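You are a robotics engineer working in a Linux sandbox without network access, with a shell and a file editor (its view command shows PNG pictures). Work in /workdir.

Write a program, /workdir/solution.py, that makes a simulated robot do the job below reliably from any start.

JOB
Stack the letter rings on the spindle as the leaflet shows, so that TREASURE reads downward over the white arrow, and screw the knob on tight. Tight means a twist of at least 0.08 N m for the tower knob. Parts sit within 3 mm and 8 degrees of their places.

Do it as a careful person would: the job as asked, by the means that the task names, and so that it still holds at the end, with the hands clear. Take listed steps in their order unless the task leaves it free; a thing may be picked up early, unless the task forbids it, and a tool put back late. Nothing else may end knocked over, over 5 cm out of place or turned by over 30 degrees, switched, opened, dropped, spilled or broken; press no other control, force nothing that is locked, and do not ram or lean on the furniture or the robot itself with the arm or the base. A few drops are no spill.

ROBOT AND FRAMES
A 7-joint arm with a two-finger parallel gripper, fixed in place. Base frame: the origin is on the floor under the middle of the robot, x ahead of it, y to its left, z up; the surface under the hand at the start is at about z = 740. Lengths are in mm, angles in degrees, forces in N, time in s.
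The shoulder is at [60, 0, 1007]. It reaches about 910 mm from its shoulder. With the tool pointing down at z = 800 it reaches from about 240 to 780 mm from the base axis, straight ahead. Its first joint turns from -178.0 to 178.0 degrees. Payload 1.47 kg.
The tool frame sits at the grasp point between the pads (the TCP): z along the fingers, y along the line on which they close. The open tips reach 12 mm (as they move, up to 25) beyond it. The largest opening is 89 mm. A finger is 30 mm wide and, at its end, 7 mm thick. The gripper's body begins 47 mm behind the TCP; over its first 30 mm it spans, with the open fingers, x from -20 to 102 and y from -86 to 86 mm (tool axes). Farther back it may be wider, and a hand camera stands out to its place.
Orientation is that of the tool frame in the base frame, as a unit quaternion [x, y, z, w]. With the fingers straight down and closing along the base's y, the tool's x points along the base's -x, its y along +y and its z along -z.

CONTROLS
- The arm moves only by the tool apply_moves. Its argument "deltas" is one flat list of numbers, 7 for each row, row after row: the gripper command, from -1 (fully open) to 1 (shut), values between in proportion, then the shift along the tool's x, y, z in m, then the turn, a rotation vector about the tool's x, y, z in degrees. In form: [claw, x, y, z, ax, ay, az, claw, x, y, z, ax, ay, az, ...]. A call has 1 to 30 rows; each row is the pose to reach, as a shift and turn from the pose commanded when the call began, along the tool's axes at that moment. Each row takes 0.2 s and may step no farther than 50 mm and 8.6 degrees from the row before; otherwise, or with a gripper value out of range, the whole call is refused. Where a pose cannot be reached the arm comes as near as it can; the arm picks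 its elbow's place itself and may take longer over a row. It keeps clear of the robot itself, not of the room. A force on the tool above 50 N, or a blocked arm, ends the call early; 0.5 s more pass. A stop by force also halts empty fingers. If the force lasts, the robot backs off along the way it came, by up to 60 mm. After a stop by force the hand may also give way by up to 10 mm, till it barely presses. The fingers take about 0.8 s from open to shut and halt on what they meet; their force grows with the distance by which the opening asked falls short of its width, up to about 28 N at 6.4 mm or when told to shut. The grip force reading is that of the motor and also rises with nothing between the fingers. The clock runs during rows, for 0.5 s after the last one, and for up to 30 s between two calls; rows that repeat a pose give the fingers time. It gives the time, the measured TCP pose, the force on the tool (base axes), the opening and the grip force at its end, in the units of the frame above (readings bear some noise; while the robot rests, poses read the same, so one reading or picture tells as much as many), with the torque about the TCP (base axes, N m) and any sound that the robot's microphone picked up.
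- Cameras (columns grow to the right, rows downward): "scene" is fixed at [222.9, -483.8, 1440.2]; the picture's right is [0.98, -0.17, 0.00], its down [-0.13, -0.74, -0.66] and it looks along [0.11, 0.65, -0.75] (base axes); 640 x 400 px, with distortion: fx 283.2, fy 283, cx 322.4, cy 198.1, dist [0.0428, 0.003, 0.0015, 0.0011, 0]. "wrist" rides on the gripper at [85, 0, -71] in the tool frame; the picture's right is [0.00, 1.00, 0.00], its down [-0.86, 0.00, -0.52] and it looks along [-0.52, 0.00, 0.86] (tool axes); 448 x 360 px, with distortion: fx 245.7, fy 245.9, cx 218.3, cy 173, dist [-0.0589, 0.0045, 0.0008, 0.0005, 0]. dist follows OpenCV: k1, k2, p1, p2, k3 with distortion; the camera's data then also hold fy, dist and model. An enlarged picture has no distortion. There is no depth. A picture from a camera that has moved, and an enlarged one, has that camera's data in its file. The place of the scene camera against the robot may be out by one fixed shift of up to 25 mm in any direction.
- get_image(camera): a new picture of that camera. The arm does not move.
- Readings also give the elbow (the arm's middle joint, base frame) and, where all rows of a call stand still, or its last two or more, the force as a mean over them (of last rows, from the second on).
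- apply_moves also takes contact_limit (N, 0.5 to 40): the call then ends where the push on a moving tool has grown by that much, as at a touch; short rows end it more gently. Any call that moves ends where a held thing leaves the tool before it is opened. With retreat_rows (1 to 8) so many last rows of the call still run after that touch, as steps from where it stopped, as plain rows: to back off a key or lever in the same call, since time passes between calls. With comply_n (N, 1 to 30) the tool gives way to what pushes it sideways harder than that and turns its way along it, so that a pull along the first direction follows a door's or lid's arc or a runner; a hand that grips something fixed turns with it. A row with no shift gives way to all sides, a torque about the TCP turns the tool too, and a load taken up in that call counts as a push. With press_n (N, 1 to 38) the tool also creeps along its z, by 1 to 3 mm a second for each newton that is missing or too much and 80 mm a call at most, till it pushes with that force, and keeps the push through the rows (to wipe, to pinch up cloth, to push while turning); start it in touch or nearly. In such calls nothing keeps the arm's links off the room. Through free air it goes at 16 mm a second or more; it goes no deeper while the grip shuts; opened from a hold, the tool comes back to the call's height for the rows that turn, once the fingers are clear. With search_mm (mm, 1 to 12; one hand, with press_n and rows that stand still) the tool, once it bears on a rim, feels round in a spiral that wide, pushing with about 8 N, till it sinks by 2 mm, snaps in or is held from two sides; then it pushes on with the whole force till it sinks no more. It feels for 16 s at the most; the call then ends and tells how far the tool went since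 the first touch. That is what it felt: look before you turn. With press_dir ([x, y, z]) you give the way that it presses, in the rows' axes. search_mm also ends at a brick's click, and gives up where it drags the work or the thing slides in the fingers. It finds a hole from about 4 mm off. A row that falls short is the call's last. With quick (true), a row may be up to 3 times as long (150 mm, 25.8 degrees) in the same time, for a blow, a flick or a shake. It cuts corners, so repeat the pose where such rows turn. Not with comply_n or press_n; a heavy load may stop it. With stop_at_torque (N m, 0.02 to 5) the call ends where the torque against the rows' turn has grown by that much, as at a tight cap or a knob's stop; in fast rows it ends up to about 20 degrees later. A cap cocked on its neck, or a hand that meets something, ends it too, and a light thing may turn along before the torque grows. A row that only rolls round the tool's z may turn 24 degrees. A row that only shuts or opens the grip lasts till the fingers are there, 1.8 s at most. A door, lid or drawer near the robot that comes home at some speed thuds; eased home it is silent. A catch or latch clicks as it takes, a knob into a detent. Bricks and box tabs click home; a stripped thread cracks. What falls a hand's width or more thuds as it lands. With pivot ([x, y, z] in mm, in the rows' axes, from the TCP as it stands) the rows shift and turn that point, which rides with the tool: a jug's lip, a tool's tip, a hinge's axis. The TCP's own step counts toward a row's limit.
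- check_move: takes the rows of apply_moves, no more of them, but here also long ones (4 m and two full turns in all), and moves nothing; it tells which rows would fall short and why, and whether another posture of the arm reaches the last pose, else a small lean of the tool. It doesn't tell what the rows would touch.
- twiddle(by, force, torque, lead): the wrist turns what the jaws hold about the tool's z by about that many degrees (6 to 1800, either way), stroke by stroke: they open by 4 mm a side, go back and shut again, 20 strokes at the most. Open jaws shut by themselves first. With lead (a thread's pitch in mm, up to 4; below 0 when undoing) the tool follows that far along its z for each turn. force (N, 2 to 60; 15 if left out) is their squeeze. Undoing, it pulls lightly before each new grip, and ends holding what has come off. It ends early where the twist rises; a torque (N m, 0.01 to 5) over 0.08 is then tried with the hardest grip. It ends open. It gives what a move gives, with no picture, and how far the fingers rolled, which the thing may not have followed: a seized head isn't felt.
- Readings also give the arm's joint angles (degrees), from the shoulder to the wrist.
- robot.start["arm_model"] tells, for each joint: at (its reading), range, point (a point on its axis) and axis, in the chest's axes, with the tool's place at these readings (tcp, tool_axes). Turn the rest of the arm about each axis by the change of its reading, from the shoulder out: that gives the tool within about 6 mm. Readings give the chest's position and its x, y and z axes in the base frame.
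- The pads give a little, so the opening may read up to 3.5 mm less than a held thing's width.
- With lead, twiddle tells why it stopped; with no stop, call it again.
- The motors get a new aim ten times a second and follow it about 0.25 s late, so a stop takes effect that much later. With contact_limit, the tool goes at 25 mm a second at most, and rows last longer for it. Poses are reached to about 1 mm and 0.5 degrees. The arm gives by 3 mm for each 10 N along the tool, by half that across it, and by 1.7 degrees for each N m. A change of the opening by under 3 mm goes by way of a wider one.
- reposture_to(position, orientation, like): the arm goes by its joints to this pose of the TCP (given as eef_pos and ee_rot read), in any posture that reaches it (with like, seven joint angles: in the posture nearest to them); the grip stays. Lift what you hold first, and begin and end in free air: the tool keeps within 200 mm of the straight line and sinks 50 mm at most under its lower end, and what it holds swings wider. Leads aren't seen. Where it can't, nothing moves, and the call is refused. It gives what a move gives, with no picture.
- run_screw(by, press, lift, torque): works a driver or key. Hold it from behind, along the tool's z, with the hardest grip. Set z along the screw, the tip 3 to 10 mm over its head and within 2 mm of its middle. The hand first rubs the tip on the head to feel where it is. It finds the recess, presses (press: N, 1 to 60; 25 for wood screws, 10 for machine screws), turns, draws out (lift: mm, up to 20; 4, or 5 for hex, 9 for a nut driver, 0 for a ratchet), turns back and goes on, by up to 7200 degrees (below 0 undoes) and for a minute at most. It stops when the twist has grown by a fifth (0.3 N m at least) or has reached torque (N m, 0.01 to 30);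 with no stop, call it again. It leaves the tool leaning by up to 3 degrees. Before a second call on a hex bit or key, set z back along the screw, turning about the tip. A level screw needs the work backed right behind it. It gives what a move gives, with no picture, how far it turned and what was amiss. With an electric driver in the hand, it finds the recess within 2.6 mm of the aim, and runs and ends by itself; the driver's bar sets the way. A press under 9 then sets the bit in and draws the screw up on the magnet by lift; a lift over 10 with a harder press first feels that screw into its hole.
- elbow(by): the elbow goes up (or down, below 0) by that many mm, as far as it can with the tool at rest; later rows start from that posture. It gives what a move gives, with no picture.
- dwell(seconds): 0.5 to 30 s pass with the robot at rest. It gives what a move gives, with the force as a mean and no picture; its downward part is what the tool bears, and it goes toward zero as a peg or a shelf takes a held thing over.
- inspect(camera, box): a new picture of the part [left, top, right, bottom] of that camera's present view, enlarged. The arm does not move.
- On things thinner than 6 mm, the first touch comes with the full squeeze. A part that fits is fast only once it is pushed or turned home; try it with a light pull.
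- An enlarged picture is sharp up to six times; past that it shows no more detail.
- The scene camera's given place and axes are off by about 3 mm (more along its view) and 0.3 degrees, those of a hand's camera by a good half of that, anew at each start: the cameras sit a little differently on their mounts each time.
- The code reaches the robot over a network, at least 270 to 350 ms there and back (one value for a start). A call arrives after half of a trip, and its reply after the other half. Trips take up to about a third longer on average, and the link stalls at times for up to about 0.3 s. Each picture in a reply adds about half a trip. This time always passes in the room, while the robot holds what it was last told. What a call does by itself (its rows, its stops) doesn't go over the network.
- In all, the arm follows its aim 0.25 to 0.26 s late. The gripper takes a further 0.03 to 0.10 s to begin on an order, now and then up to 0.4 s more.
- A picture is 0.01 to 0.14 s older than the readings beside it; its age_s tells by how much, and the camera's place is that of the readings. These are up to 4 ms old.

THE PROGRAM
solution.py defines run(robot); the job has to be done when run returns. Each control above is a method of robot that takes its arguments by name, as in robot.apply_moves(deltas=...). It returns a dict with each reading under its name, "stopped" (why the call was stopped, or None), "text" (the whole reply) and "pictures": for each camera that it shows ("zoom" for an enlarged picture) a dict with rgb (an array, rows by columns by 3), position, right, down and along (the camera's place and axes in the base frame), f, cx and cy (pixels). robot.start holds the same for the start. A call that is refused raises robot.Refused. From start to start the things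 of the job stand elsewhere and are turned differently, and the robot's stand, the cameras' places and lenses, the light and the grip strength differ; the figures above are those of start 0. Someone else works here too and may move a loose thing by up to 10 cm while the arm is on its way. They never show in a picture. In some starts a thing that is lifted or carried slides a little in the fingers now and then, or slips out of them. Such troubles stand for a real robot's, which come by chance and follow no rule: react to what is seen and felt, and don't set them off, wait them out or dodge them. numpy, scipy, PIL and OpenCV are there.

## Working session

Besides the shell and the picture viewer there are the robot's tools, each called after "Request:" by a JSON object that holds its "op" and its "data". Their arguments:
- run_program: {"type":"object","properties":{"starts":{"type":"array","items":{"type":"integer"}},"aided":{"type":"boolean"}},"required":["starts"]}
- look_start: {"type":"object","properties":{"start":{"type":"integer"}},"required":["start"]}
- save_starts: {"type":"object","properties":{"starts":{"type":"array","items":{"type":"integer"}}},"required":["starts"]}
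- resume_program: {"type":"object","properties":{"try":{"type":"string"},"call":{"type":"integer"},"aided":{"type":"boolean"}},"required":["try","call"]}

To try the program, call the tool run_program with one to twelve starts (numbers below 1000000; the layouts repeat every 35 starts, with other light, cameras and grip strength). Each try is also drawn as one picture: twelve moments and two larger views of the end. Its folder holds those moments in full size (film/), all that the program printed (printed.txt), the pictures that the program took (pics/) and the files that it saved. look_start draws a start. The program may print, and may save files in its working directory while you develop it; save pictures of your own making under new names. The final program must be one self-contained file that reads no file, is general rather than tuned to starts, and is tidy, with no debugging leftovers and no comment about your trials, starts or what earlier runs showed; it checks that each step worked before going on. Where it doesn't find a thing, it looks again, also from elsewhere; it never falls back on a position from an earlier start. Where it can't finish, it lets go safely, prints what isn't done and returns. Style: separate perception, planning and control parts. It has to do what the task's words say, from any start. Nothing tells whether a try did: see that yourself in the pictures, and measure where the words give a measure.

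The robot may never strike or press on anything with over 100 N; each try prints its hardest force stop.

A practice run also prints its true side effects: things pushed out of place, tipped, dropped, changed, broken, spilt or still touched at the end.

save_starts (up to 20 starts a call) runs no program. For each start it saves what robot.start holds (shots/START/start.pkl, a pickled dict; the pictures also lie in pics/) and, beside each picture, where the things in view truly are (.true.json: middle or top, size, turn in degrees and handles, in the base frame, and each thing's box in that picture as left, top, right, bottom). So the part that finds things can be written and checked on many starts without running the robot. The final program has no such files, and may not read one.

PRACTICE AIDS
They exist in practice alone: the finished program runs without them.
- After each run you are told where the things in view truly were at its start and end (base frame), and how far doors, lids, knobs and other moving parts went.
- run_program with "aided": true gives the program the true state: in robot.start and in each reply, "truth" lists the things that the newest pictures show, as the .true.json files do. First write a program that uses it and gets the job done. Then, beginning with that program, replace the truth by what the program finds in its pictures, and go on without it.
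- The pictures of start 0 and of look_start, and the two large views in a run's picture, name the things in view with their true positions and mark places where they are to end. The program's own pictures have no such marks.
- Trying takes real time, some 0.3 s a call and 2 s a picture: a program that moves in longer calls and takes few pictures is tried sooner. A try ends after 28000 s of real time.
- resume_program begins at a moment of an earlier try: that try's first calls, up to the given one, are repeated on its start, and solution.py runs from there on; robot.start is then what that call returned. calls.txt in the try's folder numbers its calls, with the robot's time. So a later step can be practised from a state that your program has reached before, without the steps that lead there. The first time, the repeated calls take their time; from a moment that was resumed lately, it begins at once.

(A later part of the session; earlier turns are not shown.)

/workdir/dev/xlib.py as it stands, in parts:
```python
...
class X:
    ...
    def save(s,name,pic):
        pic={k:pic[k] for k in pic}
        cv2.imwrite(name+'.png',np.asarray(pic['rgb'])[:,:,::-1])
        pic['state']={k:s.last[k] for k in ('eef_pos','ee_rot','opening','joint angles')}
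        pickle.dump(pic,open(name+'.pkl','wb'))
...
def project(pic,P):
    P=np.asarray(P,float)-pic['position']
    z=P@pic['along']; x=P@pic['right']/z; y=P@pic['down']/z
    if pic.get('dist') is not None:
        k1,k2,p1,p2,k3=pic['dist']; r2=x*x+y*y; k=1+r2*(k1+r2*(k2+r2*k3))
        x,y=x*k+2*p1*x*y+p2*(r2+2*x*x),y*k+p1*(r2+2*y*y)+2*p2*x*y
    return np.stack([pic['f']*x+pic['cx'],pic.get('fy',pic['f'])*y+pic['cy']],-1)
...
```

Request:
{"op": "run_program", "data": {"starts": [1,8,9,15,17,19,26,30], "aided": true}}

```text
start 1: the program ran to its end; ended at 51 s after 44 calls; force stops 0; side effects: none; picture: runs/013_start1/film.png
truly, at the start (base frame, mm): letter ring middle [391.0, -206.0, 746.0], turned 154.0 degrees; letter ring middle [503.0, -122.0, 746.0], turned -108.0 degrees; letter ring middle [666.0, -227.0, 746.0], turned 45.0 degrees; letter ring middle [541.0, -32.0, 746.0], turned 50.0 degrees; letter ring middle [678.0, 261.0, 746.0], turned -168.0 degrees; letter ring middle [764.0, -291.0, 746.0], turned -162.0 degrees; letter ring middle [575.0, -332.0, 746.0], turned 69.0 degrees; letter ring middle [670.0, 107.0, 746.0], turned 143.0 degrees; tower knob middle [442.0, 17.0, 749.0], turned 62.0 degrees; type block middle [530.0, -499.0, 756.0], turned -86.0 degrees; type block middle [586.0, -499.0, 756.0], turned -90.0 degrees; type block middle [530.0, -552.0, 756.0], turned -86.0 degrees; type block middle [642.0, -499.0, 756.0], turned -88.0 degrees; type block middle [586.0, -552.0, 756.0], turned -89.0 degrees; type block middle [530.0, -605.0, 756.0], turned -93.0 degrees; type block middle [642.0, -552.0, 756.0], turned -98.0 degrees
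truly, at the end (base frame, mm): letter ring middle [391.0, -206.0, 746.0], turned 154.0 degrees; letter ring middle [503.0, -122.0, 746.0], turned -108.0 degrees; letter ring middle [666.0, -227.0, 746.0], turned 45.0 degrees; letter ring middle [541.0, -32.0, 746.0], turned 50.0 degrees; letter ring middle [678.0, 261.0, 746.0], turned -168.0 degrees; letter ring middle [764.0, -291.0, 746.0], turned -162.0 degrees; letter ring middle [575.0, -332.0, 746.0], turned 69.0 degrees; letter ring middle [670.0, 107.0, 746.0], turned 143.0 degrees; tower knob middle [442.0, 17.0, 749.0], turned 62.0 degrees; code tower base middle [645.0, -50.0, 811.0], turned -90.0 degrees; leaflet middle [924.0, -31.0, 873.0], turned -90.0 degrees
cmd [ 451.6 -277.6 1080. ] t 7.4 pos [451.1, -278.1, 1081.2] rerr [-0.26 -0.16 -0.2 ] F [0.3, -0.3, 0.8] M [0.02, -0.02, 0.01] op 88.7 0.1 q [-20.8, -26.0, -13.7, 138.7, -13.1, 28.7, 9.7]
cmd [ 527.1 -110.6 1080. ] t 12.1 pos [527.7, -111.9, 1079.7] rerr [ 0.08 -0.06 -0.15] F [0.1, 0.4, 0.0] M [-0.04, 0.01, 0.02] op 88.7 0.0 q [-14.5, -26.8, -2.3, 155.5, -14.0, -8.9, 11.5]
cmd [ 534.5   72.4 1080. ] t 14.7 pos [535.2, 74.5, 1083.4] rerr [-0.16 -0.04  0.25] F [-0.2, -1.2, -0.8] M [0.04, 0.02, 0.02] op 88.7 0.0 q [14.0, -25.0, -4.7, 138.2, -4.5, 28.8, 3.3]
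[('tower knob', [442.0, 17.0, 749.0]), ('code tower base', [645.0, -50.0, 811.0])]
base guess [648. -60. 765.]
{'stopped': None, 'text': 'would fall short: row 2, 3, 4 (row 2: the arm is stretched; short by 339.0 mm and 0.0 degrees; another posture of the arm reaches the last pose)', 'would fall short': 'row 2, 3, 4 (row 2: the arm is stretched; short by 339.0 mm and 0.0 degrees; another posture of the arm reaches the last pose)'}
{'stopped': None, 'text': 'every row is in reach', 'every row is in reach': ''}

start 8: the program ran to its end; ended at 51 s after 44 calls; force stops 0; side effects: none; picture: runs/013_start8/film.png
truly, at the start (base frame, mm): letter ring middle [745.0, 28.0, 746.0], turned 66.0 degrees; letter ring middle [446.0, 76.0, 746.0], turned 168.0 degrees; letter ring middle [436.0, -201.0, 746.0], turned -18.0 degrees; letter ring middle [611.0, 87.0, 746.0], turned 5.0 degrees; letter ring middle [569.0, 179.0, 746.0], turned -176.0 degrees; letter ring middle [603.0, -231.0, 746.0], turned -35.0 degrees; letter ring middle [591.0, -371.0, 746.0], turned -145.0 degrees; letter ring middle [705.0, 109.0, 746.0], turned 22.0 degrees; tower knob middle [536.0, -31.0, 749.0], turned -111.0 degrees; type block middle [530.0, -499.0, 756.0], turned -86.0 degrees; type block middle [530.0, -552.0, 756.0], turned -86.0 degrees; type block middle [586.0, -499.0, 756.0], turned -90.0 degrees
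truly, at the end (base frame, mm): letter ring middle [745.0, 28.0, 746.0], turned 66.0 degrees; letter ring middle [446.0, 76.0, 746.0], turned 168.0 degrees; letter ring middle [436.0, -201.0, 746.0], turned -18.0 degrees; letter ring middle [611.0, 87.0, 746.0], turned 5.0 degrees; letter ring middle [569.0, 179.0, 746.0], turned -176.0 degrees; letter ring middle [603.0, -231.0, 746.0], turned -35.0 degrees; letter ring middle [591.0, -371.0, 746.0], turned -145.0 degrees; letter ring middle [705.0, 109.0, 746.0], turned 22.0 degrees; tower knob middle [536.0, -31.0, 749.0], turned -111.0 degrees; code tower base middle [645.0, -50.0, 811.0], turned -90.0 degrees; leaflet middle [914.0, 2.0, 873.0], turned -91.0 degrees
cmd [ 513.9 -156.1 1080. ] t 8.2 pos [513.8, -156.4, 1080.5] rerr [ 0.17  0.11 -0.2 ] F [0.0, 0.2, 0.1] M [0.0, 0.02, 0.02] op 89.0 0.0 q [-13.3, -25.1, -5.4, 138.6, -4.7, 28.5, 3.7]
cmd [ 539.3   25.3 1080. ] t 12.9 pos [538.6, 26.9, 1079.8] rerr [ 0.18  0.1  -0.13] F [0.3, -0.3, -0.6] M [-0.03, -0.05, -0.03] op 89.0 0.0 q [2.5, -27.4, 0.6, 156.0, -0.8, -8.5, 1.2]
cmd [ 495.  203. 1080.] t 15.4 pos [496.9, 206.9, 1079.5] rerr [-0.16 -0.06 -0.03] F [-1.5, 0.2, -0.7] M [0.02, 0.04, 0.02] op 89.0 0.1 q [20.9, -24.4, 4.3, 138.3, 3.0, 28.0, -1.9]
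[('tower knob', [536.0, -31.0, 749.0]), ('code tower base', [645.0, -50.0, 811.0])]
base guess [656. -40. 765.]
{'stopped': None, 'text': 'would fall short: row 2, 3, 4 (row 2: joint 1 at its end (1 is at the shoulder); short by 350.0 mm and 0.0 degrees; another posture of the arm reaches the last pose)', 'would fall short': 'row 2, 3, 4 (row 2: joint 1 at its end (1 is at the shoulder); short by 350.0 mm and 0.0 degrees; another posture of the arm reaches the last pose)'}
{'stopped': None, 'text': 'every row is in reach', 'every row is in reach': ''}

start 9: the program ran to its end; ended at 54 s after 44 calls; force stops 0; side effects: none; picture: runs/013_start9/film.png
truly, at the start (base frame, mm): letter ring middle [708.0, 260.0, 746.0], turned 168.0 degrees; letter ring middle [684.0, 444.0, 746.0], turned -33.0 degrees; letter ring middle [588.0, 155.0, 746.0], turned -56.0 degrees; letter ring middle [629.0, 604.0, 746.0], turned 137.0 degrees; letter ring middle [490.0, 398.0, 746.0], turned -133.0 degrees; letter ring middle [395.0, 144.0, 746.0], turned 60.0 degrees; letter ring middle [490.0, 85.0, 746.0], turned -150.0 degrees; letter ring middle [715.0, 342.0, 746.0], turned -67.0 degrees; tower knob middle [578.0, -3.0, 749.0], turned -167.0 degrees; type block middle [480.0, -149.0, 756.0], turned -86.0 degrees; type block middle [536.0, -149.0, 756.0], turned -90.0 degrees; code tower base middle [595.0, 300.0, 811.0], turned -90.0 degrees
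truly, at the end (base frame, mm): letter ring middle [708.0, 260.0, 746.0], turned 168.0 degrees; letter ring middle [684.0, 444.0, 746.0], turned -33.0 degrees; letter ring middle [588.0, 155.0, 746.0], turned -56.0 degrees; letter ring middle [629.0, 604.0, 746.0], turned 137.0 degrees; letter ring middle [490.0, 398.0, 746.0], turned -133.0 degrees; letter ring middle [395.0, 144.0, 746.0], turned 60.0 degrees; letter ring middle [490.0, 85.0, 746.0], turned -150.0 degrees; letter ring middle [715.0, 342.0, 746.0], turned -67.0 degrees; tower knob middle [578.0, -3.0, 749.0], turned -167.0 degrees; code tower base middle [595.0, 300.0, 811.0], turned -90.0 degrees; leaflet middle [878.0, 266.0, 873.0], turned -91.0 degrees
cmd [ 538.7   35.3 1080. ] t 8.3 pos [538.6, 35.8, 1079.7] rerr [ 0.14  0.05 -0.05] F [-1.7, 0.3, 0.2] M [0.02, 0.01, 0.0] op 88.8 0.1 q [17.4, -25.6, -12.3, 138.7, -11.0, 28.8, 8.2]
cmd [ 490.6  212.  1080. ] t 13.4 pos [490.0, 213.4, 1079.6] rerr [ 0.09 -0.21 -0.17] F [0.7, 0.0, -0.1] M [0.01, 0.01, 0.0] op 88.8 0.0 q [24.4, -27.1, -0.6, 155.9, -11.2, -9.1, 9.7]
cmd [ 379.8  357.9 1080. ] t 15.9 pos [380.7, 359.5, 1079.1] rerr [ 0.09 -0.18 -0.05] F [-0.1, 0.3, 0.2] M [0.0, -0.02, 0.04] op 88.8 0.1 q [53.4, -24.8, -4.9, 138.8, -4.6, 27.9, 3.5]
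[('tower knob', [578.0, -3.0, 749.0]), ('code tower base', [595.0, 300.0, 811.0])]
base guess [608. 292. 765.]
{'stopped': None, 'text': 'would fall short: row 2, 3, 4 (row 2: the arm is stretched; short by 377.0 mm and 0.0 degrees; another posture of the arm reaches the last pose)', 'would fall short': 'row 2, 3, 4 (row 2: the arm is stretched; short by 377.0 mm and 0.0 degrees; another posture of the arm reaches the last pose)'}
{'stopped': None, 'text': 'every row is in reach', 'every row is in reach': ''}

start 15: the program ran to its end; ended at 52 s after 44 calls; force stops 0; side effects: none; picture: runs/013_start15/film.png
truly, at the start (base frame, mm): letter ring middle [393.0, 460.0, 746.0], turned 175.0 degrees; letter ring middle [272.0, 811.0, 746.0], turned -111.0 degrees; letter ring middle [433.0, 348.0, 746.0], turned 91.0 degrees; letter ring middle [244.0, 709.0, 746.0], turned -173.0 degrees; letter ring middle [142.0, 552.0, 746.0], turned -101.0 degrees; letter ring middle [279.0, 529.0, 746.0], turned -174.0 degrees; letter ring middle [528.0, 407.0, 746.0], turned -97.0 degrees; letter ring middle [103.0, 663.0, 746.0], turned 68.0 degrees; tower knob middle [444.0, 511.0, 749.0], turned 99.0 degrees
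truly, at the end (base frame, mm): letter ring middle [393.0, 460.0, 746.0], turned 175.0 degrees; letter ring middle [272.0, 811.0, 746.0], turned -111.0 degrees; letter ring middle [433.0, 348.0, 746.0], turned 91.0 degrees; letter ring middle [244.0, 709.0, 746.0], turned -173.0 degrees; letter ring middle [142.0, 552.0, 746.0], turned -101.0 degrees; letter ring middle [279.0, 529.0, 746.0], turned -174.0 degrees; letter ring middle [103.0, 663.0, 746.0], turned 68.0 degrees; tower knob middle [444.0, 511.0, 749.0], turned 99.0 degrees; code tower base middle [350.0, 633.0, 811.0], turned -45.0 degrees; leaflet middle [591.0, 729.0, 873.0], turned -33.0 degrees
cmd [ 396.4  342.4 1080. ] t 7.6 pos [396.6, 342.4, 1080.0] rerr [-0.02  0.14  0.28] F [0.3, 0.1, -0.6] M [0.01, -0.04, 0.0] op 88.9 0.0 q [51.0, -25.1, -5.3, 138.6, -4.1, 28.5, 2.7]
cmd [ 243.6  443.5 1080. ] t 12.3 pos [243.4, 444.0, 1080.4] rerr [-0.07 -0.02 -0.12] F [0.1, 0.5, -0.6] M [-0.01, -0.03, 0.0] op 88.9 0.1 q [67.1, -27.2, 0.5, 155.8, 0.4, -8.6, -0.1]
cmd [  64.1  480.  1080. ] t 14.9 pos [63.8, 478.8, 1080.1] rerr [-0.03  0.03 -0.1 ] F [-0.5, -0.6, -0.8] M [-0.03, -0.01, 0.04] op 88.9 0.0 q [85.9, -25.3, 3.5, 138.9, 2.9, 28.4, -1.9]
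[('tower knob', [444.0, 511.0, 749.0])]
base guess [348. 624. 765.]
{'stopped': None, 'text': 'would fall short: row 2, 3, 4 (row 2: the arm is stretched; short by 460.0 mm and 0.0 degrees; another posture of the arm reaches the last pose)', 'would fall short': 'row 2, 3, 4 (row 2: the arm is stretched; short by 460.0 mm and 0.0 degrees; another posture of the arm reaches the last pose)'}
{'stopped': None, 'text': 'every row is in reach', 'every row is in reach': ''}

start 17: the program ran to its end; ended at 53 s after 44 calls; force stops 0; side effects: none; picture: runs/013_start17/film.png
truly, at the start (base frame, mm): letter ring middle [604.0, -326.0, 746.0], turned 160.0 degrees; letter ring middle [462.0, -109.0, 746.0], turned 169.0 degrees; letter ring middle [616.0, -411.0, 746.0], turned 118.0 degrees; letter ring middle [485.0, 65.0, 746.0], turned -176.0 degrees; letter ring middle [616.0, 64.0, 746.0], turned 54.0 degrees; letter ring middle [484.0, -215.0, 746.0], turned -131.0 degrees; letter ring middle [432.0, -526.0, 746.0], turned -2.0 degrees; letter ring middle [535.0, -73.0, 746.0], turned 167.0 degrees; tower knob middle [481.0, -432.0, 749.0], turned -4.0 degrees
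truly, at the end (base frame, mm): letter ring middle [604.0, -326.0, 746.0], turned 160.0 degrees; letter ring middle [462.0, -109.0, 746.0], turned 169.0 degrees; letter ring middle [616.0, -411.0, 746.0], turned 118.0 degrees; letter ring middle [485.0, 65.0, 746.0], turned -176.0 degrees; letter ring middle [616.0, 64.0, 746.0], turned 54.0 degrees; letter ring middle [484.0, -215.0, 746.0], turned -131.0 degrees; letter ring middle [432.0, -526.0, 746.0], turned -2.0 degrees; letter ring middle [535.0, -73.0, 746.0], turned 167.0 degrees; tower knob middle [481.0, -432.0, 749.0], turned -4.0 degrees; code tower base middle [595.0, -200.0, 811.0], turned -90.0 degrees; leaflet middle [866.0, -261.0, 873.0], turned -88.0 degrees
cmd [ 376.  -361.3 1080. ] t 7.5 pos [374.4, -361.2, 1080.7] rerr [-0.19  0.1  -0.24] F [-0.6, -0.5, 0.1] M [-0.03, -0.02, -0.01] op 88.9 0.1 q [-46.9, -25.4, -1.9, 139.0, -2.4, 28.3, 1.9]
cmd [ 488.3 -216.7 1080. ] t 12.7 pos [486.3, -217.1, 1081.4] rerr [ 0.    0.17 -0.16] F [0.0, -0.3, -0.1] M [-0.04, 0.01, 0.03] op 88.9 0.0 q [-27.0, -27.8, 1.0, 156.0, 3.8, -8.1, -3.1]
cmd [ 538.3  -40.4 1080. ] t 15.3 pos [537.8, -39.9, 1080.4] rerr [-0.02  0.04 -0.02] F [-0.4, 0.3, -0.2] M [0.04, 0.02, 0.01] op 88.9 0.1 q [-11.8, -25.3, 6.6, 138.7, 5.8, 28.6, -4.2]
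[('tower knob', [481.0, -432.0, 749.0]), ('code tower base', [595.0, -200.0, 811.0])]
base guess [ 588. -204.  765.]
{'stopped': None, 'text': 'would fall short: row 2, 3, 4 (row 2: joint 1 at its end (1 is at the shoulder); short by 355.0 mm and 0.0 degrees; another posture of the arm reaches the last pose)', 'would fall short': 'row 2, 3, 4 (row 2: joint 1 at its end (1 is at the shoulder); short by 355.0 mm and 0.0 degrees; another posture of the arm reaches the last pose)'}
{'stopped': None, 'text': 'every row is in reach', 'every row is in reach': ''}

start 19: the program ran to its end; ended at 54 s after 44 calls; force stops 0; side effects: none; picture: runs/013_start19/film.png
truly, at the start (base frame, mm): letter ring middle [683.0, 436.0, 746.0], turned 49.0 degrees; letter ring middle [678.0, 524.0, 746.0], turned 67.0 degrees; letter ring middle [481.0, -19.0, 746.0], turned -142.0 degrees; letter ring middle [330.0, 438.0, 746.0], turned 117.0 degrees; letter ring middle [560.0, 407.0, 746.0], turned -60.0 degrees; letter ring middle [390.0, 261.0, 746.0], turned -115.0 degrees; letter ring middle [459.0, 118.0, 746.0], turned 89.0 degrees; letter ring middle [460.0, 470.0, 746.0], turned 161.0 degrees; tower knob middle [602.0, 106.0, 749.0], turned 135.0 degrees; type block middle [480.0, -149.0, 756.0], turned -86.0 degrees; code tower base middle [595.0, 300.0, 811.0], turned -90.0 degrees; type block middle [536.0, -149.0, 756.0], turned -90.0 degrees; type block middle [480.0, -202.0, 756.0], turned -86.0 degrees; type block middle [592.0, -149.0, 756.0], turned -88.0 degrees; type block middle [536.0, -202.0, 756.0], turned -89.0 degrees
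truly, at the end (base frame, mm): letter ring middle [683.0, 436.0, 746.0], turned 49.0 degrees; letter ring middle [678.0, 524.0, 746.0], turned 67.0 degrees; letter ring middle [481.0, -19.0, 746.0], turned -142.0 degrees; letter ring middle [330.0, 438.0, 746.0], turned 117.0 degrees; letter ring middle [560.0, 407.0, 746.0], turned -60.0 degrees; letter ring middle [390.0, 261.0, 746.0], turned -115.0 degrees; letter ring middle [459.0, 118.0, 746.0], turned 89.0 degrees; letter ring middle [460.0, 470.0, 746.0], turned 161.0 degrees; tower knob middle [602.0, 106.0, 749.0], turned 135.0 degrees; code tower base middle [595.0, 300.0, 811.0], turned -90.0 degrees; leaflet middle [873.0, 343.0, 873.0], turned -91.0 degrees
cmd [ 504.9  180.1 1080. ] t 8.1 pos [505.6, 179.9, 1078.8] rerr [-0.01  0.06  0.28] F [0.1, -0.5, 0.1] M [0.01, 0.0, -0.02] op 88.8 0.1 q [33.4, -25.3, -10.7, 138.7, -9.3, 28.5, 6.4]
cmd [ 405.1  333.6 1080. ] t 14.3 pos [404.6, 333.3, 1079.8] rerr [0.1  0.27 0.02] F [-0.4, -0.2, -0.5] M [-0.02, 0.0, 0.01] op 88.8 0.1 q [44.0, -27.3, -2.0, 155.9, -8.3, -8.5, 6.7]
cmd [ 255.   438.6 1080. ] t 17.0 pos [253.0, 439.5, 1081.1] rerr [ 0.2  -0.17  0.01] F [-0.3, 0.2, -0.6] M [0.04, 0.0, -0.03] op 88.8 0.1 q [68.9, -25.2, -2.4, 138.8, -2.8, 28.2, 2.3]
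[('tower knob', [602.0, 106.0, 749.0])]
base guess [576. 312. 765.]
{'stopped': None, 'text': 'would fall short: row 2, 3, 4 (row 2: the arm is stretched; short by 355.0 mm and 0.0 degrees; another posture of the arm reaches the last pose)', 'would fall short': 'row 2, 3, 4 (row 2: the arm is stretched; short by 355.0 mm and 0.0 degrees; another posture of the arm reaches the last pose)'}
{'stopped': None, 'text': 'every row is in reach', 'every row is in reach': ''}

start 26: the program ran to its end; ended at 53 s after 44 calls; force stops 0; side effects: none; picture: runs/013_start26/film.png
truly, at the start (base frame, mm): letter ring middle [468.0, 345.0, 746.0], turned -53.0 degrees; letter ring middle [554.0, 462.0, 746.0], turned 90.0 degrees; letter ring middle [605.0, 155.0, 746.0], turned 126.0 degrees; letter ring middle [562.0, 625.0, 746.0], turned 112.0 degrees; letter ring middle [714.0, 173.0, 746.0], turned -85.0 degrees; letter ring middle [575.0, 68.0, 746.0], turned 19.0 degrees; letter ring middle [521.0, 202.0, 746.0], turned 135.0 degrees; letter ring middle [653.0, 442.0, 746.0], turned 134.0 degrees; tower knob middle [721.0, 2.0, 749.0], turned 140.0 degrees; code tower base middle [645.0, 300.0, 811.0], turned -90.0 degrees
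truly, at the end (base frame, mm): letter ring middle [468.0, 345.0, 746.0], turned -53.0 degrees; letter ring middle [554.0, 462.0, 746.0], turned 90.0 degrees; letter ring middle [605.0, 155.0, 746.0], turned 126.0 degrees; letter ring middle [562.0, 625.0, 746.0], turned 112.0 degrees; letter ring middle [714.0, 173.0, 746.0], turned -85.0 degrees; letter ring middle [575.0, 68.0, 746.0], turned 19.0 degrees; letter ring middle [521.0, 202.0, 746.0], turned 135.0 degrees; letter ring middle [653.0, 442.0, 746.0], turned 134.0 degrees; tower knob middle [721.0, 2.0, 749.0], turned 140.0 degrees; code tower base middle [645.0, 300.0, 811.0], turned -90.0 degrees; leaflet middle [929.0, 315.0, 873.0], turned -91.0 degrees
cmd [ 540.    -4.9 1080. ] t 8.5 pos [538.5, -4.5, 1078.7] rerr [0.04 0.19 0.11] F [0.1, 0.4, 0.1] M [0.02, 0.01, 0.0] op 88.7 0.1 q [9.6, -25.6, -9.5, 138.9, -8.8, 28.7, 6.4]
cmd [ 506.9  175.3 1080. ] t 13.0 pos [506.1, 175.6, 1080.8] rerr [-0.11  0.01  0.21] F [0.0, 0.0, 0.5] M [0.0, -0.02, 0.0] op 88.7 0.1 q [21.2, -27.5, -1.4, 155.9, -7.3, -8.3, 5.8]
cmd [ 408.7  329.9 1080. ] t 15.5 pos [406.8, 330.6, 1081.7] rerr [-0.13 -0.02  0.24] F [0.3, 0.0, -0.9] M [0.03, 0.01, -0.02] op 88.7 0.1 q [43.9, -25.3, -0.2, 138.6, -0.4, 28.8, 0.4]
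[('tower knob', [721.0, 2.0, 749.0]), ('code tower base', [645.0, 300.0, 811.0])]
base guess [652. 288. 765.]
{'stopped': None, 'text': 'would fall short: row 2, 3, 4 (row 2: the arm is stretched; short by 422.0 mm and 0.0 degrees; another posture of the arm reaches the last pose)', 'would fall short': 'row 2, 3, 4 (row 2: the arm is stretched; short by 422.0 mm and 0.0 degrees; another posture of the arm reaches the last pose)'}
{'stopped': None, 'text': 'every row is in reach', 'every row is in reach': ''}

start 30: the program ran to its end; ended at 57 s after 44 calls; force stops 0; side effects: none; picture: runs/013_start30/film.png
truly, at the start (base frame, mm): letter ring middle [662.0, 330.0, 746.0], turned -176.0 degrees; letter ring middle [466.0, 233.0, 746.0], turned -78.0 degrees; letter ring middle [511.0, -41.0, 746.0], turned -50.0 degrees; letter ring middle [571.0, 468.0, 746.0], turned -101.0 degrees; letter ring middle [705.0, 192.0, 746.0], turned 42.0 degrees; letter ring middle [659.0, 38.0, 746.0], turned 83.0 degrees; letter ring middle [549.0, 331.0, 746.0], turned 95.0 degrees; letter ring middle [697.0, 414.0, 746.0], turned -95.0 degrees; tower knob middle [485.0, 80.0, 749.0], turned 139.0 degrees; code tower base middle [595.0, 200.0, 811.0], turned -90.0 degrees
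truly, at the end (base frame, mm): letter ring middle [662.0, 330.0, 746.0], turned -176.0 degrees; letter ring middle [466.0, 233.0, 746.0], turned -78.0 degrees; letter ring middle [511.0, -41.0, 746.0], turned -50.0 degrees; letter ring middle [571.0, 468.0, 746.0], turned -101.0 degrees; letter ring middle [705.0, 192.0, 746.0], turned 42.0 degrees; letter ring middle [659.0, 38.0, 746.0], turned 83.0 degrees; letter ring middle [549.0, 331.0, 746.0], turned 95.0 degrees; letter ring middle [697.0, 414.0, 746.0], turned -95.0 degrees; tower knob middle [485.0, 80.0, 749.0], turned 139.0 degrees; code tower base middle [595.0, 200.0, 811.0], turned -90.0 degrees; leaflet middle [859.0, 229.0, 873.0], turned -92.0 degrees
cmd [ 539.5   21.  1080. ] t 8.5 pos [539.2, 20.8, 1080.1] rerr [0.26 0.19 0.24] F [0.1, -0.4, 0.6] M [0.01, -0.01, -0.01] op 88.9 0.1 q [17.7, -25.8, -14.2, 138.4, -12.2, 29.3, 8.7]
cmd [ 496.7  199.1 1080. ] t 14.0 pos [496.3, 198.6, 1079.3] rerr [ 0.09  0.22 -0.03] F [0.6, -0.2, -0.9] M [0.0, 0.01, 0.0] op 88.9 0.1 q [24.0, -27.2, -2.8, 155.7, -13.4, -8.4, 10.9]
cmd [ 390.3  348.2 1080. ] t 16.8 pos [389.9, 348.6, 1079.6] rerr [-0.15  0.04  0.19] F [0.4, -1.0, 0.1] M [0.03, 0.0, -0.02] op 88.9 0.1 q [53.6, -25.2, -6.5, 138.8, -6.1, 28.4, 4.5]
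[('tower knob', [485.0, 80.0, 749.0]), ('code tower base', [595.0, 200.0, 811.0])]
base guess [600. 212. 765.]
{'stopped': None, 'text': 'would fall short: row 2, 3, 4 (row 2: the arm is stretched; short by 330.0 mm and 0.0 degrees; another posture of the arm reaches the last pose)', 'would fall short': 'row 2, 3, 4 (row 2: the arm is stretched; short by 330.0 mm and 0.0 degrees; another posture of the arm reaches the last pose)'}
{'stopped': None, 'text': 'every row is in reach', 'every row is in reach': ''}
```

```bash
cd /workdir; ls runs/013_start1/ runs/013_start1/pics | head -100 | tr '\n' ' '
```

```text
runs/013_start1/: b0.pkl b0f.pkl b1.pkl b1f.pkl b2.pkl b2f.pkl c0.pkl c0f.pkl c1.pkl c1f.pkl c2.pkl c2f.pkl c3.pkl c3f.pkl calls.txt film film.png k.pkl kf.pkl pics printed.txt sc.pkl solution.py v0.pkl v1.pkl v2.pkl z0.pkl z1.pkl z2.pkl z3.pkl z4.pkl z5.pkl z6.pkl z7.pkl z8.pkl  runs/013_start1/pics: 000_scene.json 000_scene.png 000_wrist.json 000_wrist.png 006_wrist.json 006_wrist.png 007_zoom.json 007_zoom.png 008_zoom.json 008_zoom.png 009_zoom.json 009_zoom.png 010_zoom.json 010_zoom.png 011_zoom.json 011_zoom.png 014_wrist.json 014_wrist.png 016_wrist.json 016_wrist.png 017_zoom.json 017_zoom.png 018_zoom.json 018_zoom.png 019_zoom.json 019_zoom.png 020_zoom.json 020_zoom.png 023_wrist.json 023_wrist.png 024_zoom.json 024_zoom.png 026_wrist.json 026_wrist.png 027_zoom.json 027_zoom.png 030_wrist.json 030_wrist.png 031_zoom.json 031_zoom.png 033_wrist.json 033_wrist.png 034_zoom.json 034_zoom.png 037_wrist.json 037_wrist.png 038_zoom.json 038_zoom.png 040_wrist.json 040_wrist.png 041_zoom.json 041_zoom.png 044_wrist.json 044_wrist.png 045_zoom.json 045_zoom.png 047_wrist.json 047_wrist.png 049_zoom.json 049_zoom.png 
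```

```bash
cd /workdir; cat > dev/pm.py <<'E'
import sys,pickle,numpy as np
from PIL import Image, ImageDraw
cols=int(sys.argv[1]); sc=float(sys.argv[2]); fs=sys.argv[3:]
ims=[Image.fromarray(pickle.load(open(f,'rb'))['rgb']) if f.endswith('pkl') else Image.open(f).convert('RGB') for f in fs]
ims=[i.resize((int(i.width*sc),int(i.height*sc)),Image.LANCZOS) for i in ims]
w=max(i.width for i in ims); h=max(i.height for i in ims)
W=Image.new('RGB',(w*cols,h*((len(ims)+cols-1)//cols)))
for k,i in enumerate(ims):
    ImageDraw.Draw(i).text((2,2),fs[k].replace('runs/','').replace('/pics',''),fill=(255,0,255))
    W.paste(i,((k%cols)*w,(k//cols)*h))
W.save('/workdir/pics/t.png')
E
python dev/pm.py 6 0.7 runs/013_start{1,8,9,15,17,26}/v?.pkl runs/013_start{1,8,9,15,17,26}/b{0,1,2}.pkl
```

```text
(no output)
```

View /workdir/pics/t.png

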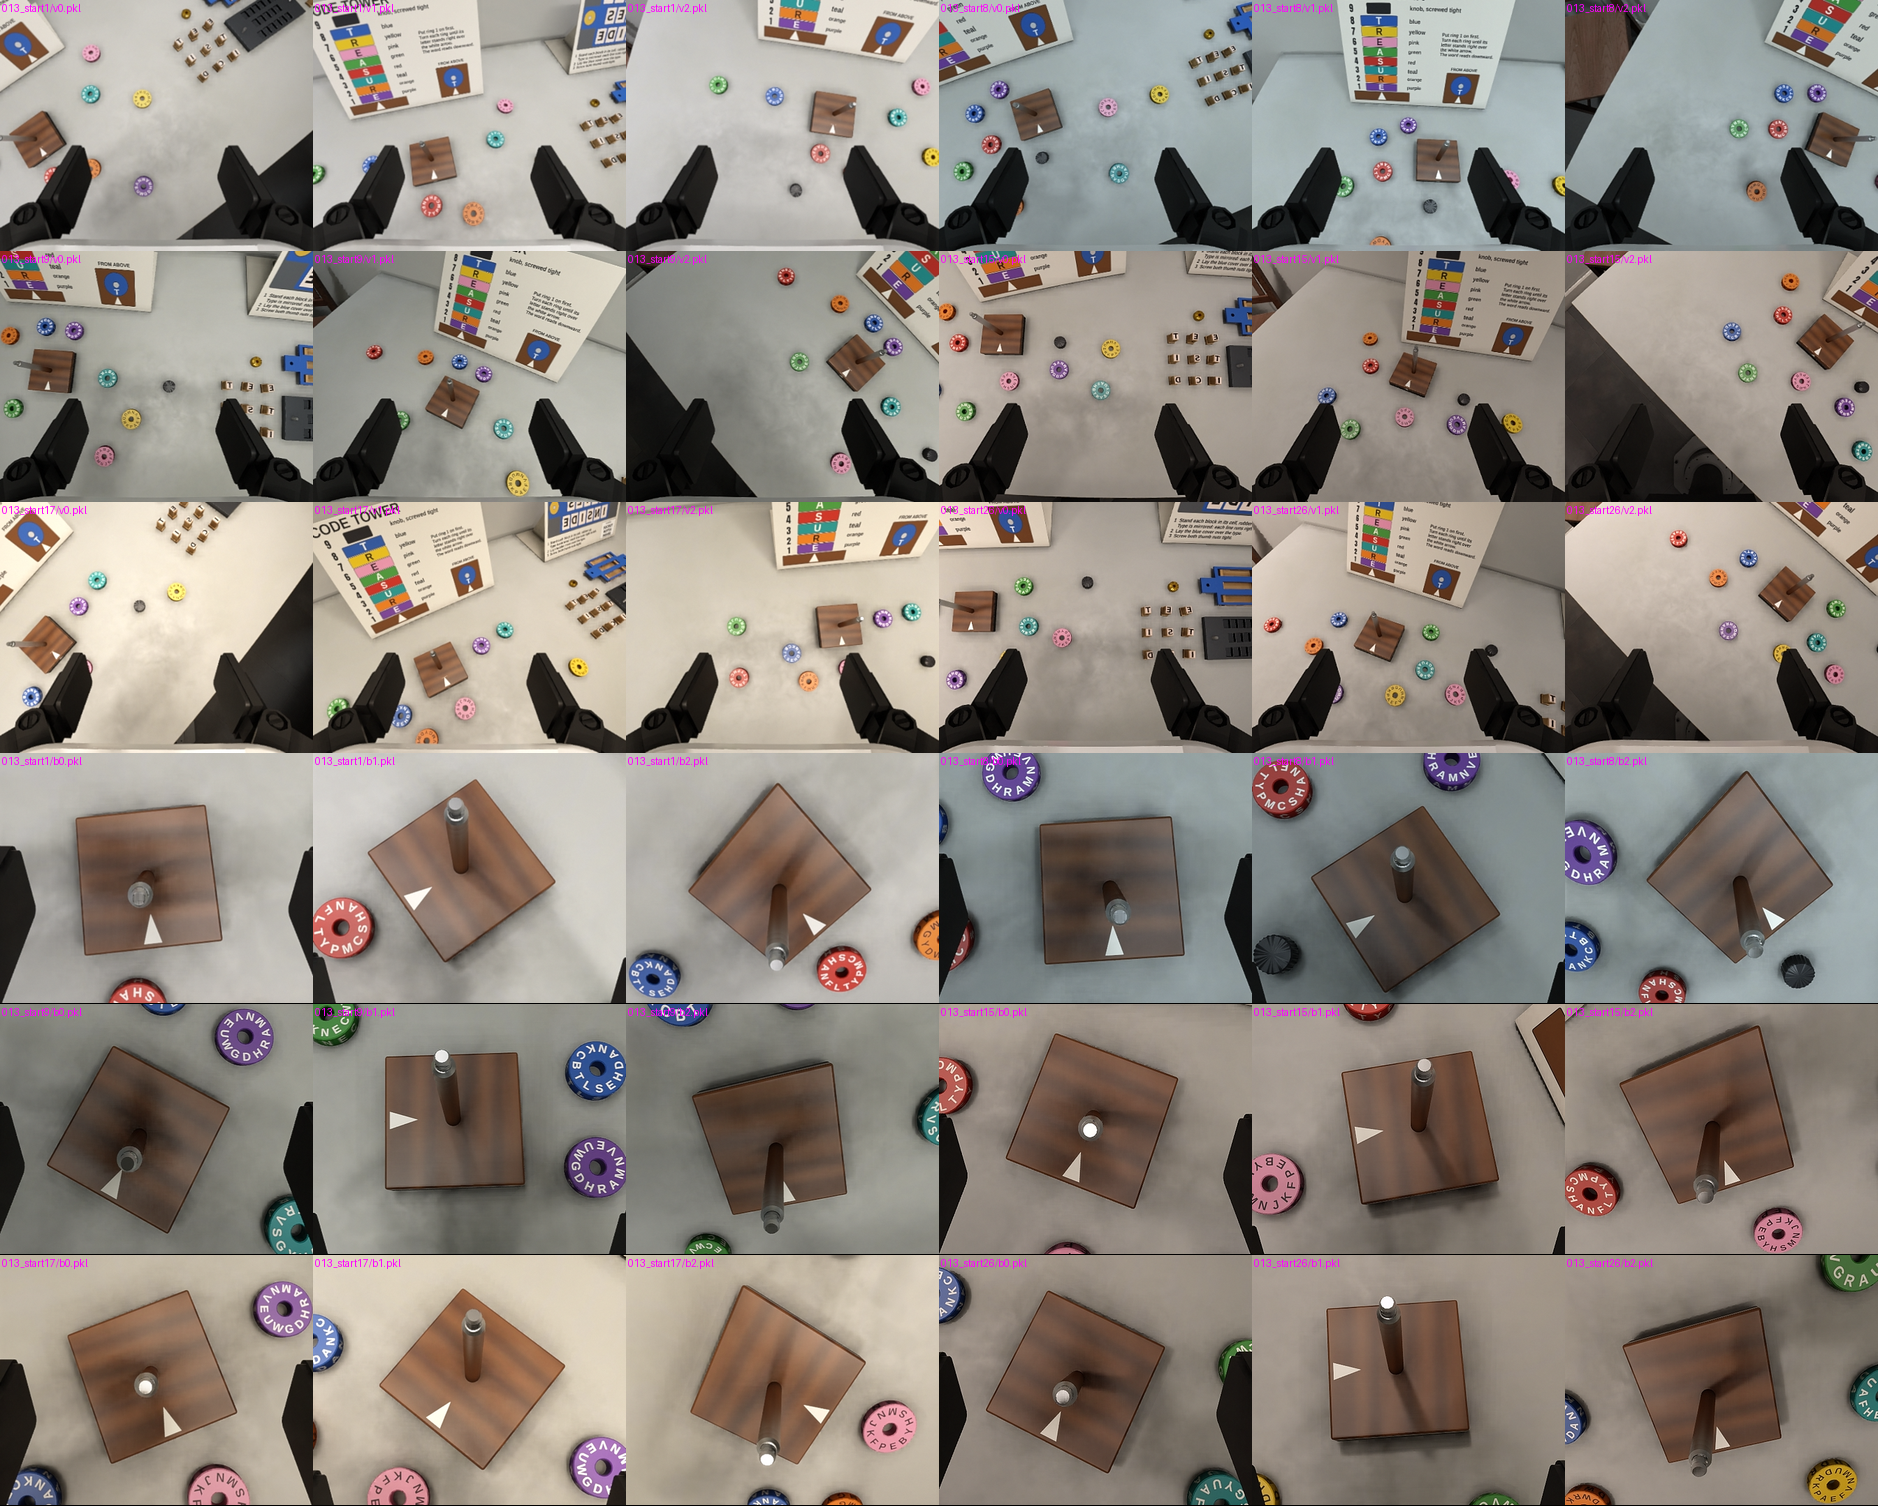

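```bash
cd /workdir; cat > dev/glyph2.py <<'E'
import pickle,numpy as np,cv2
SEQ,cells=pickle.load(open('dev/cells.pkl','rb'))
G={}
for (i,k),c in cells.items():
    g=c.astype(np.float32).mean(2); 
    if i in(1,5,6): g=-g
    core=g[24:160,20:140]; lo,hi=np.percentile(core,[25,92]); G.setdefault(SEQ[i][k],[]).append(np.clip((g-lo)/(hi-lo),0,1))
G={l:np.mean(v,0) for l,v in sorted(G.items())}
pickle.dump(G,open('dev/glyphs.pkl','wb'))
T=[]
for l,g in G.items():
    p=cv2.cvtColor(cv2.resize((g[26:155]*200).astype(np.uint8),None,fx=1.5,fy=1.5),cv2.COLOR_GRAY2BGR)
    for j in range(-5,6):
        cv2.line(p,(int((80+16*j)*1.5),0),(int((80+16*j)*1.5),300),(0,0,255) if j==0 else (255,100,0)); y=int((90.4-26+16*j)*1.5); cv2.line(p,(0,y),(300,y),(0,0,255) if j==0 else (255,100,0))
    T.append(p)
cv2.imwrite('pics/t.png',np.vstack([np.hstack(T[i:i+7]) for i in(0,7,14)]))
E
python dev/glyph2.py
```

```text
(no output)
```

View /workdir/pics/t.png

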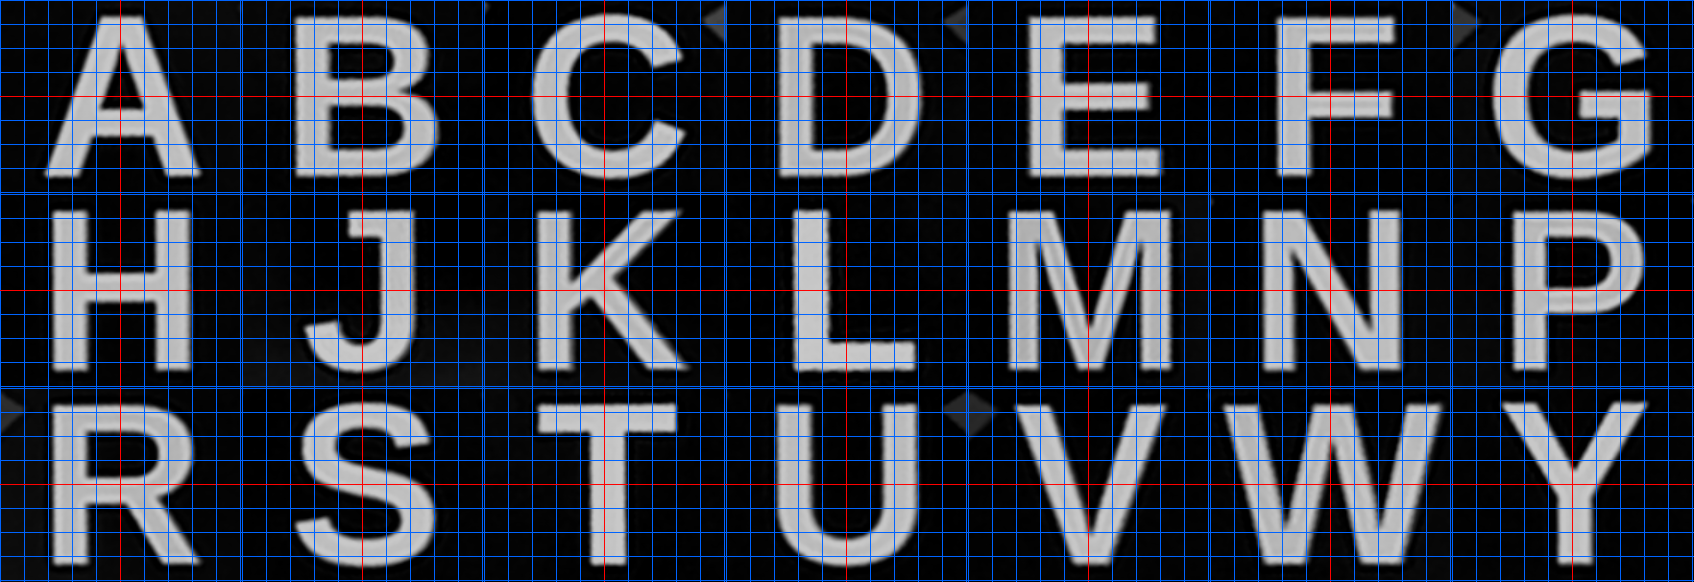

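```bash
cd /workdir; cat > dev/glyph3.py <<'E'
import pickle,numpy as np,cv2
from scipy.optimize import least_squares
G=pickle.load(open('dev/glyphs.pkl','rb'))
F={'A':[[-26,32,0,-32,27,32],[-14,11,14,11]],
'B':[[-21,28,-21,-28,13,-28,21,-16,10,-1,25,12,17,28,-21,28],[-20,-1,10,-1]],
'C':[[26,-18,13,-28,-9,-28,-22,-12,-22,12,-9,28,13,28,27,18]],
'D':[[-21,28,-21,-28,10,-27,24,-11,24,11,10,27,-21,28]],
'E':[[23,-28,-18,-28,-18,28,24,28],[-18,0,20,0]],
'F':[[22,-28,-15,-28,-15,32],[-15,3,21,3]],
'G':[[24,-19,10,-28,-12,-28,-26,-12,-26,12,-12,28,10,28,26,20,26,3,8,3]],
'H':[[-21,-32,-21,32],[22,-32,22,32],[-21,-1,22,-1]],
'J':[[0,-28,15,-28,15,20,6,29,-9,28,-17,18]],
'K':[[-21,-32,-21,32],[26,-32,-20,6],[-3,-4,28,32]],
'L':[[-15,-32,-15,28,23,28]],
'M':[[-28,32,-28,-32,-22,-32,0,30,22,-32,28,-32,28,32]],
'N':[[-22,32,-22,-32,-19,-32,19,32,23,32,23,-32]],
'P':[[-18,32,-18,-28,14,-27,23,-16,22,-4,12,4,-18,4]],
'R':[[-21,32,-21,-28,14,-27,23,-17,22,-6,12,2,-21,2],[6,3,26,32]],
'S':[[19,-20,8,-29,-12,-28,-19,-16,-10,-5,17,3,24,16,14,28,-10,29,-21,19]],
'T':[[-24,-28,23,-28],[0,-28,0,32]],
'U':[[-22,-32,-22,16,-10,28,10,28,22,16,22,-32]],
'V':[[-24,-32,0,32,25,-32]],
'W':[[-38,-32,-20,32,0,-32,20,32,38,-32]],
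'Y':[[-23,-32,0,2,23,-32],[0,2,0,32]]}
u=np.arange(-5,5.01,1/16)[::2]; v=(np.arange(12,24.01,1/16)-17.65)[::2]
U,V=np.meshgrid(u,v); P=np.stack([U,V],-1)
def ink(strokes,w=0.66,h=3.36):
    d=np.full(U.shape,9.)
    for s in strokes:
        p=np.reshape(s,(-1,2))/10
        for a,b in zip(p,p[1:]):
            t=np.clip((P-a)@(b-a)/((b-a)@(b-a)+1e-9),0,1); d=np.minimum(d,np.linalg.norm(P-a-t[...,None]*(b-a),axis=-1))
    return np.clip(np.minimum(w-d,h-abs(V))/0.25+.5,0,1)
bl=lambda a:cv2.GaussianBlur(a,(0,0),2.0)
T=[];out={}
for l,S in F.items():
    g=G[l][::2,::2].astype(float); m=(abs(V)<4.2)&(abs(U)<(4.9 if l=='W' else 3.9)); gb=bl(g*m)
    n=np.cumsum([len(s) for s in S])[:-1]; x0=np.concatenate(S).astype(float)
    f=least_squares(lambda x:np.r_[(bl(ink(np.split(x,n)))-gb)[m],0.03*(x-x0)],x0,diff_step=None,x_scale=1)
    x=np.round(f.x).astype(int); out[l]=[list(map(int,s)) for s in np.split(x,n)]
    r=ink(out[l]); print(repr(l)+':',repr('; '.join(' '.join(map(str,s)) for s in out[l]))+',', '#',np.corrcoef(bl(r)[m],gb[m])[0,1].round(3))
    T.append(cv2.resize((np.dstack([r,g,r])*255).astype(np.uint8),None,fx=2,fy=2))
cv2.imwrite('pics/t.png',np.vstack([np.hstack(T[i:i+7]) for i in(0,7,14)]))
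E
python dev/glyph3.py
```

```text
'A': '-24 31 0 -40 25 30; -14 10 14 10', # 0.995
'B': '-21 28 -21 -29 10 -29 21 -19 14 -3 26 15 13 29 -21 28; -20 -2 3 -2', # 0.99
'C': '24 -19 11 -30 -8 -29 -23 -13 -22 14 -6 28 11 29 25 17', # 0.993
'D': '-21 29 -21 -30 6 -29 23 -15 24 9 14 24 -19 32', # 0.993
'E': '22 -29 -18 -29 -18 29 24 28; -18 0 18 0', # 0.993
'F': '20 -29 -16 -30 -15 28; -15 3 19 3', # 0.994
'G': '22 -20 8 -30 -10 -29 -25 -15 -26 8 -19 22 3 32 25 20 26 4 9 3', # 0.993
'H': '-21 -33 -21 29; 22 -33 22 29; -21 -1 22 -2', # 0.996
'J': '0 -29 14 -32 14 19 1 31 -12 25 -17 19', # 0.995
'K': '-21 -30 -21 29; 22 -31 -19 7; -3 -4 25 31', # 0.99
'L': '-15 -34 -15 28 22 28', # 0.995
'M': '-27 27 -27 -28 -20 -27 0 26 23 -32 28 -28 28 27', # 0.981
'N': '-22 27 -22 -28 -19 -32 16 26 23 27 22 -29', # 0.995
'P': '-18 28 -18 -30 10 -30 23 -19 22 -5 12 3 -17 5', # 0.993
'R': '-21 32 -21 -29 11 -29 23 -20 23 -8 11 3 -21 2; 7 3 25 31', # 0.994
'S': '20 -22 8 -31 -8 -31 -19 -19 -16 -7 21 4 24 18 11 29 -7 29 -20 20', # 0.995
'T': '-22 -28 24 -29; 1 -28 2 33', # 0.997
'U': '-22 -33 -21 17 -8 29 7 29 22 17 22 -33', # 0.996
'V': '-23 -32 1 36 25 -33', # 0.995
'W': '-37 -32 -19 39 1 -37 21 39 39 -33', # 0.992
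'Y': '-23 -35 1 5 24 -35; 1 2 1 29', # 0.995
```

View /workdir/pics/t.png

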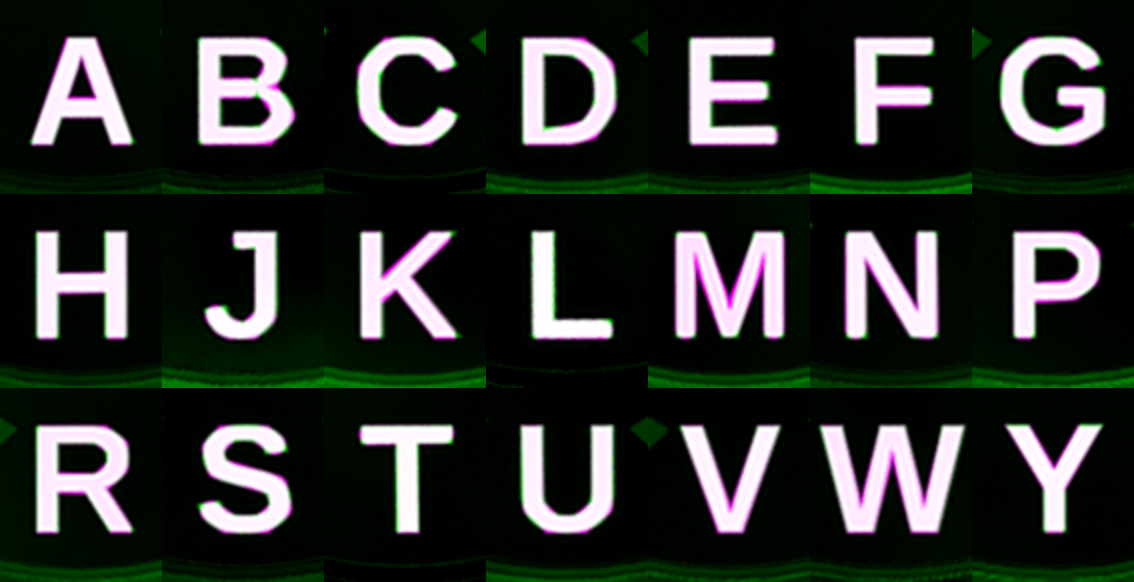

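```bash
cd /workdir; cat > dev/leaf1.py <<'E'
import sys; sys.path.insert(0,'dev')
from xlib import *
z=pickle.load(open('runs/013_start1/b0.pkl','rb')); f=pickle.load(open('runs/013_start1/b0f.pkl','rb'))
print({k:v for k,v in z.items() if k not in('rgb','truth')}); print({k:v for k,v in f.items() if k not in('rgb','truth')})
out=[]
for s,c,yaw,v in ((1,(924,-31),-90,'v1'),(1,(924,-31),-90,'v2'),(1,(924,-31),-90,'sc'),(17,(866,-261),-88,'v1'),(17,(866,-261),-88,'sc'),(9,(878,266),-91,'v1')):
    pic=pickle.load(open(f'runs/013_start{s}/{v}.pkl','rb'))
    a=np.radians(yaw); ex=np.array([np.cos(a),np.sin(a),0]); eb=np.array([-np.sin(a),np.cos(a),0])
    u=np.arange(-240,240,1.); h=np.arange(280,-20,-1.)
    P=np.array([*c,740])+u[None,:,None]*ex+(-97+0.51*h[:,None,None])*eb+h[:,None,None]*np.array([0,0,1.])
    q=project(pic,P).astype(np.float32); o=cv2.remap(pic['rgb'],q[...,0],q[...,1],cv2.INTER_LINEAR)
    o[0::20]=o[0::20]*.6; o[:,0::20]=o[:,0::20]*.6; o[280]=(255,0,0); o[:,240]=(255,0,0); out.append(o)
cv2.imwrite('pics/t.png',np.vstack([np.hstack(out[:3]),np.hstack(out[3:])])[:,:,::-1])
E
python dev/leaf1.py
```

```text
{'position': array([ 666.4,  -61.9, 1039.3]), 'right': array([-1.037e-01, -9.946e-01,  7.000e-04]), 'down': array([-0.9819,  0.1022, -0.1596]), 'along': array([ 0.1586, -0.0173, -0.9872]), 'f': 489.4, 'cx': 225.8, 'cy': 62.5, 'age_s': 0.104, 'state': {'eef_pos': [648.0, -60.4, 930.2], 'ee_rot': [0.938, -0.049, 0.344, 0.019], 'opening': 88.7, 'joint angles': [-13.2, 9.3, 5.6, 131.8, -12.0, -1.4, 10.1]}}
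{'position': array([ 666.5,  -62. , 1039.3]), 'right': array([-1.038e-01, -9.946e-01,  8.000e-04]), 'down': array([-0.9819,  0.1023, -0.1596]), 'along': array([ 0.1586, -0.0174, -0.9872]), 'f': 245.7, 'cx': 218.3, 'cy': 173.0, 'fy': 245.9, 'dist': array([-0.0589,  0.0045,  0.0008,  0.0005,  0.    ]), 'model': 'radial', 'age_s': 0.1, 'state': {'eef_pos': [648.0, -60.4, 930.2], 'ee_rot': [0.938, -0.049, 0.344, 0.019], 'opening': 88.7, 'joint angles': [-13.2, 9.3, 5.6, 131.8, -12.0, -1.4, 10.1]}}
```

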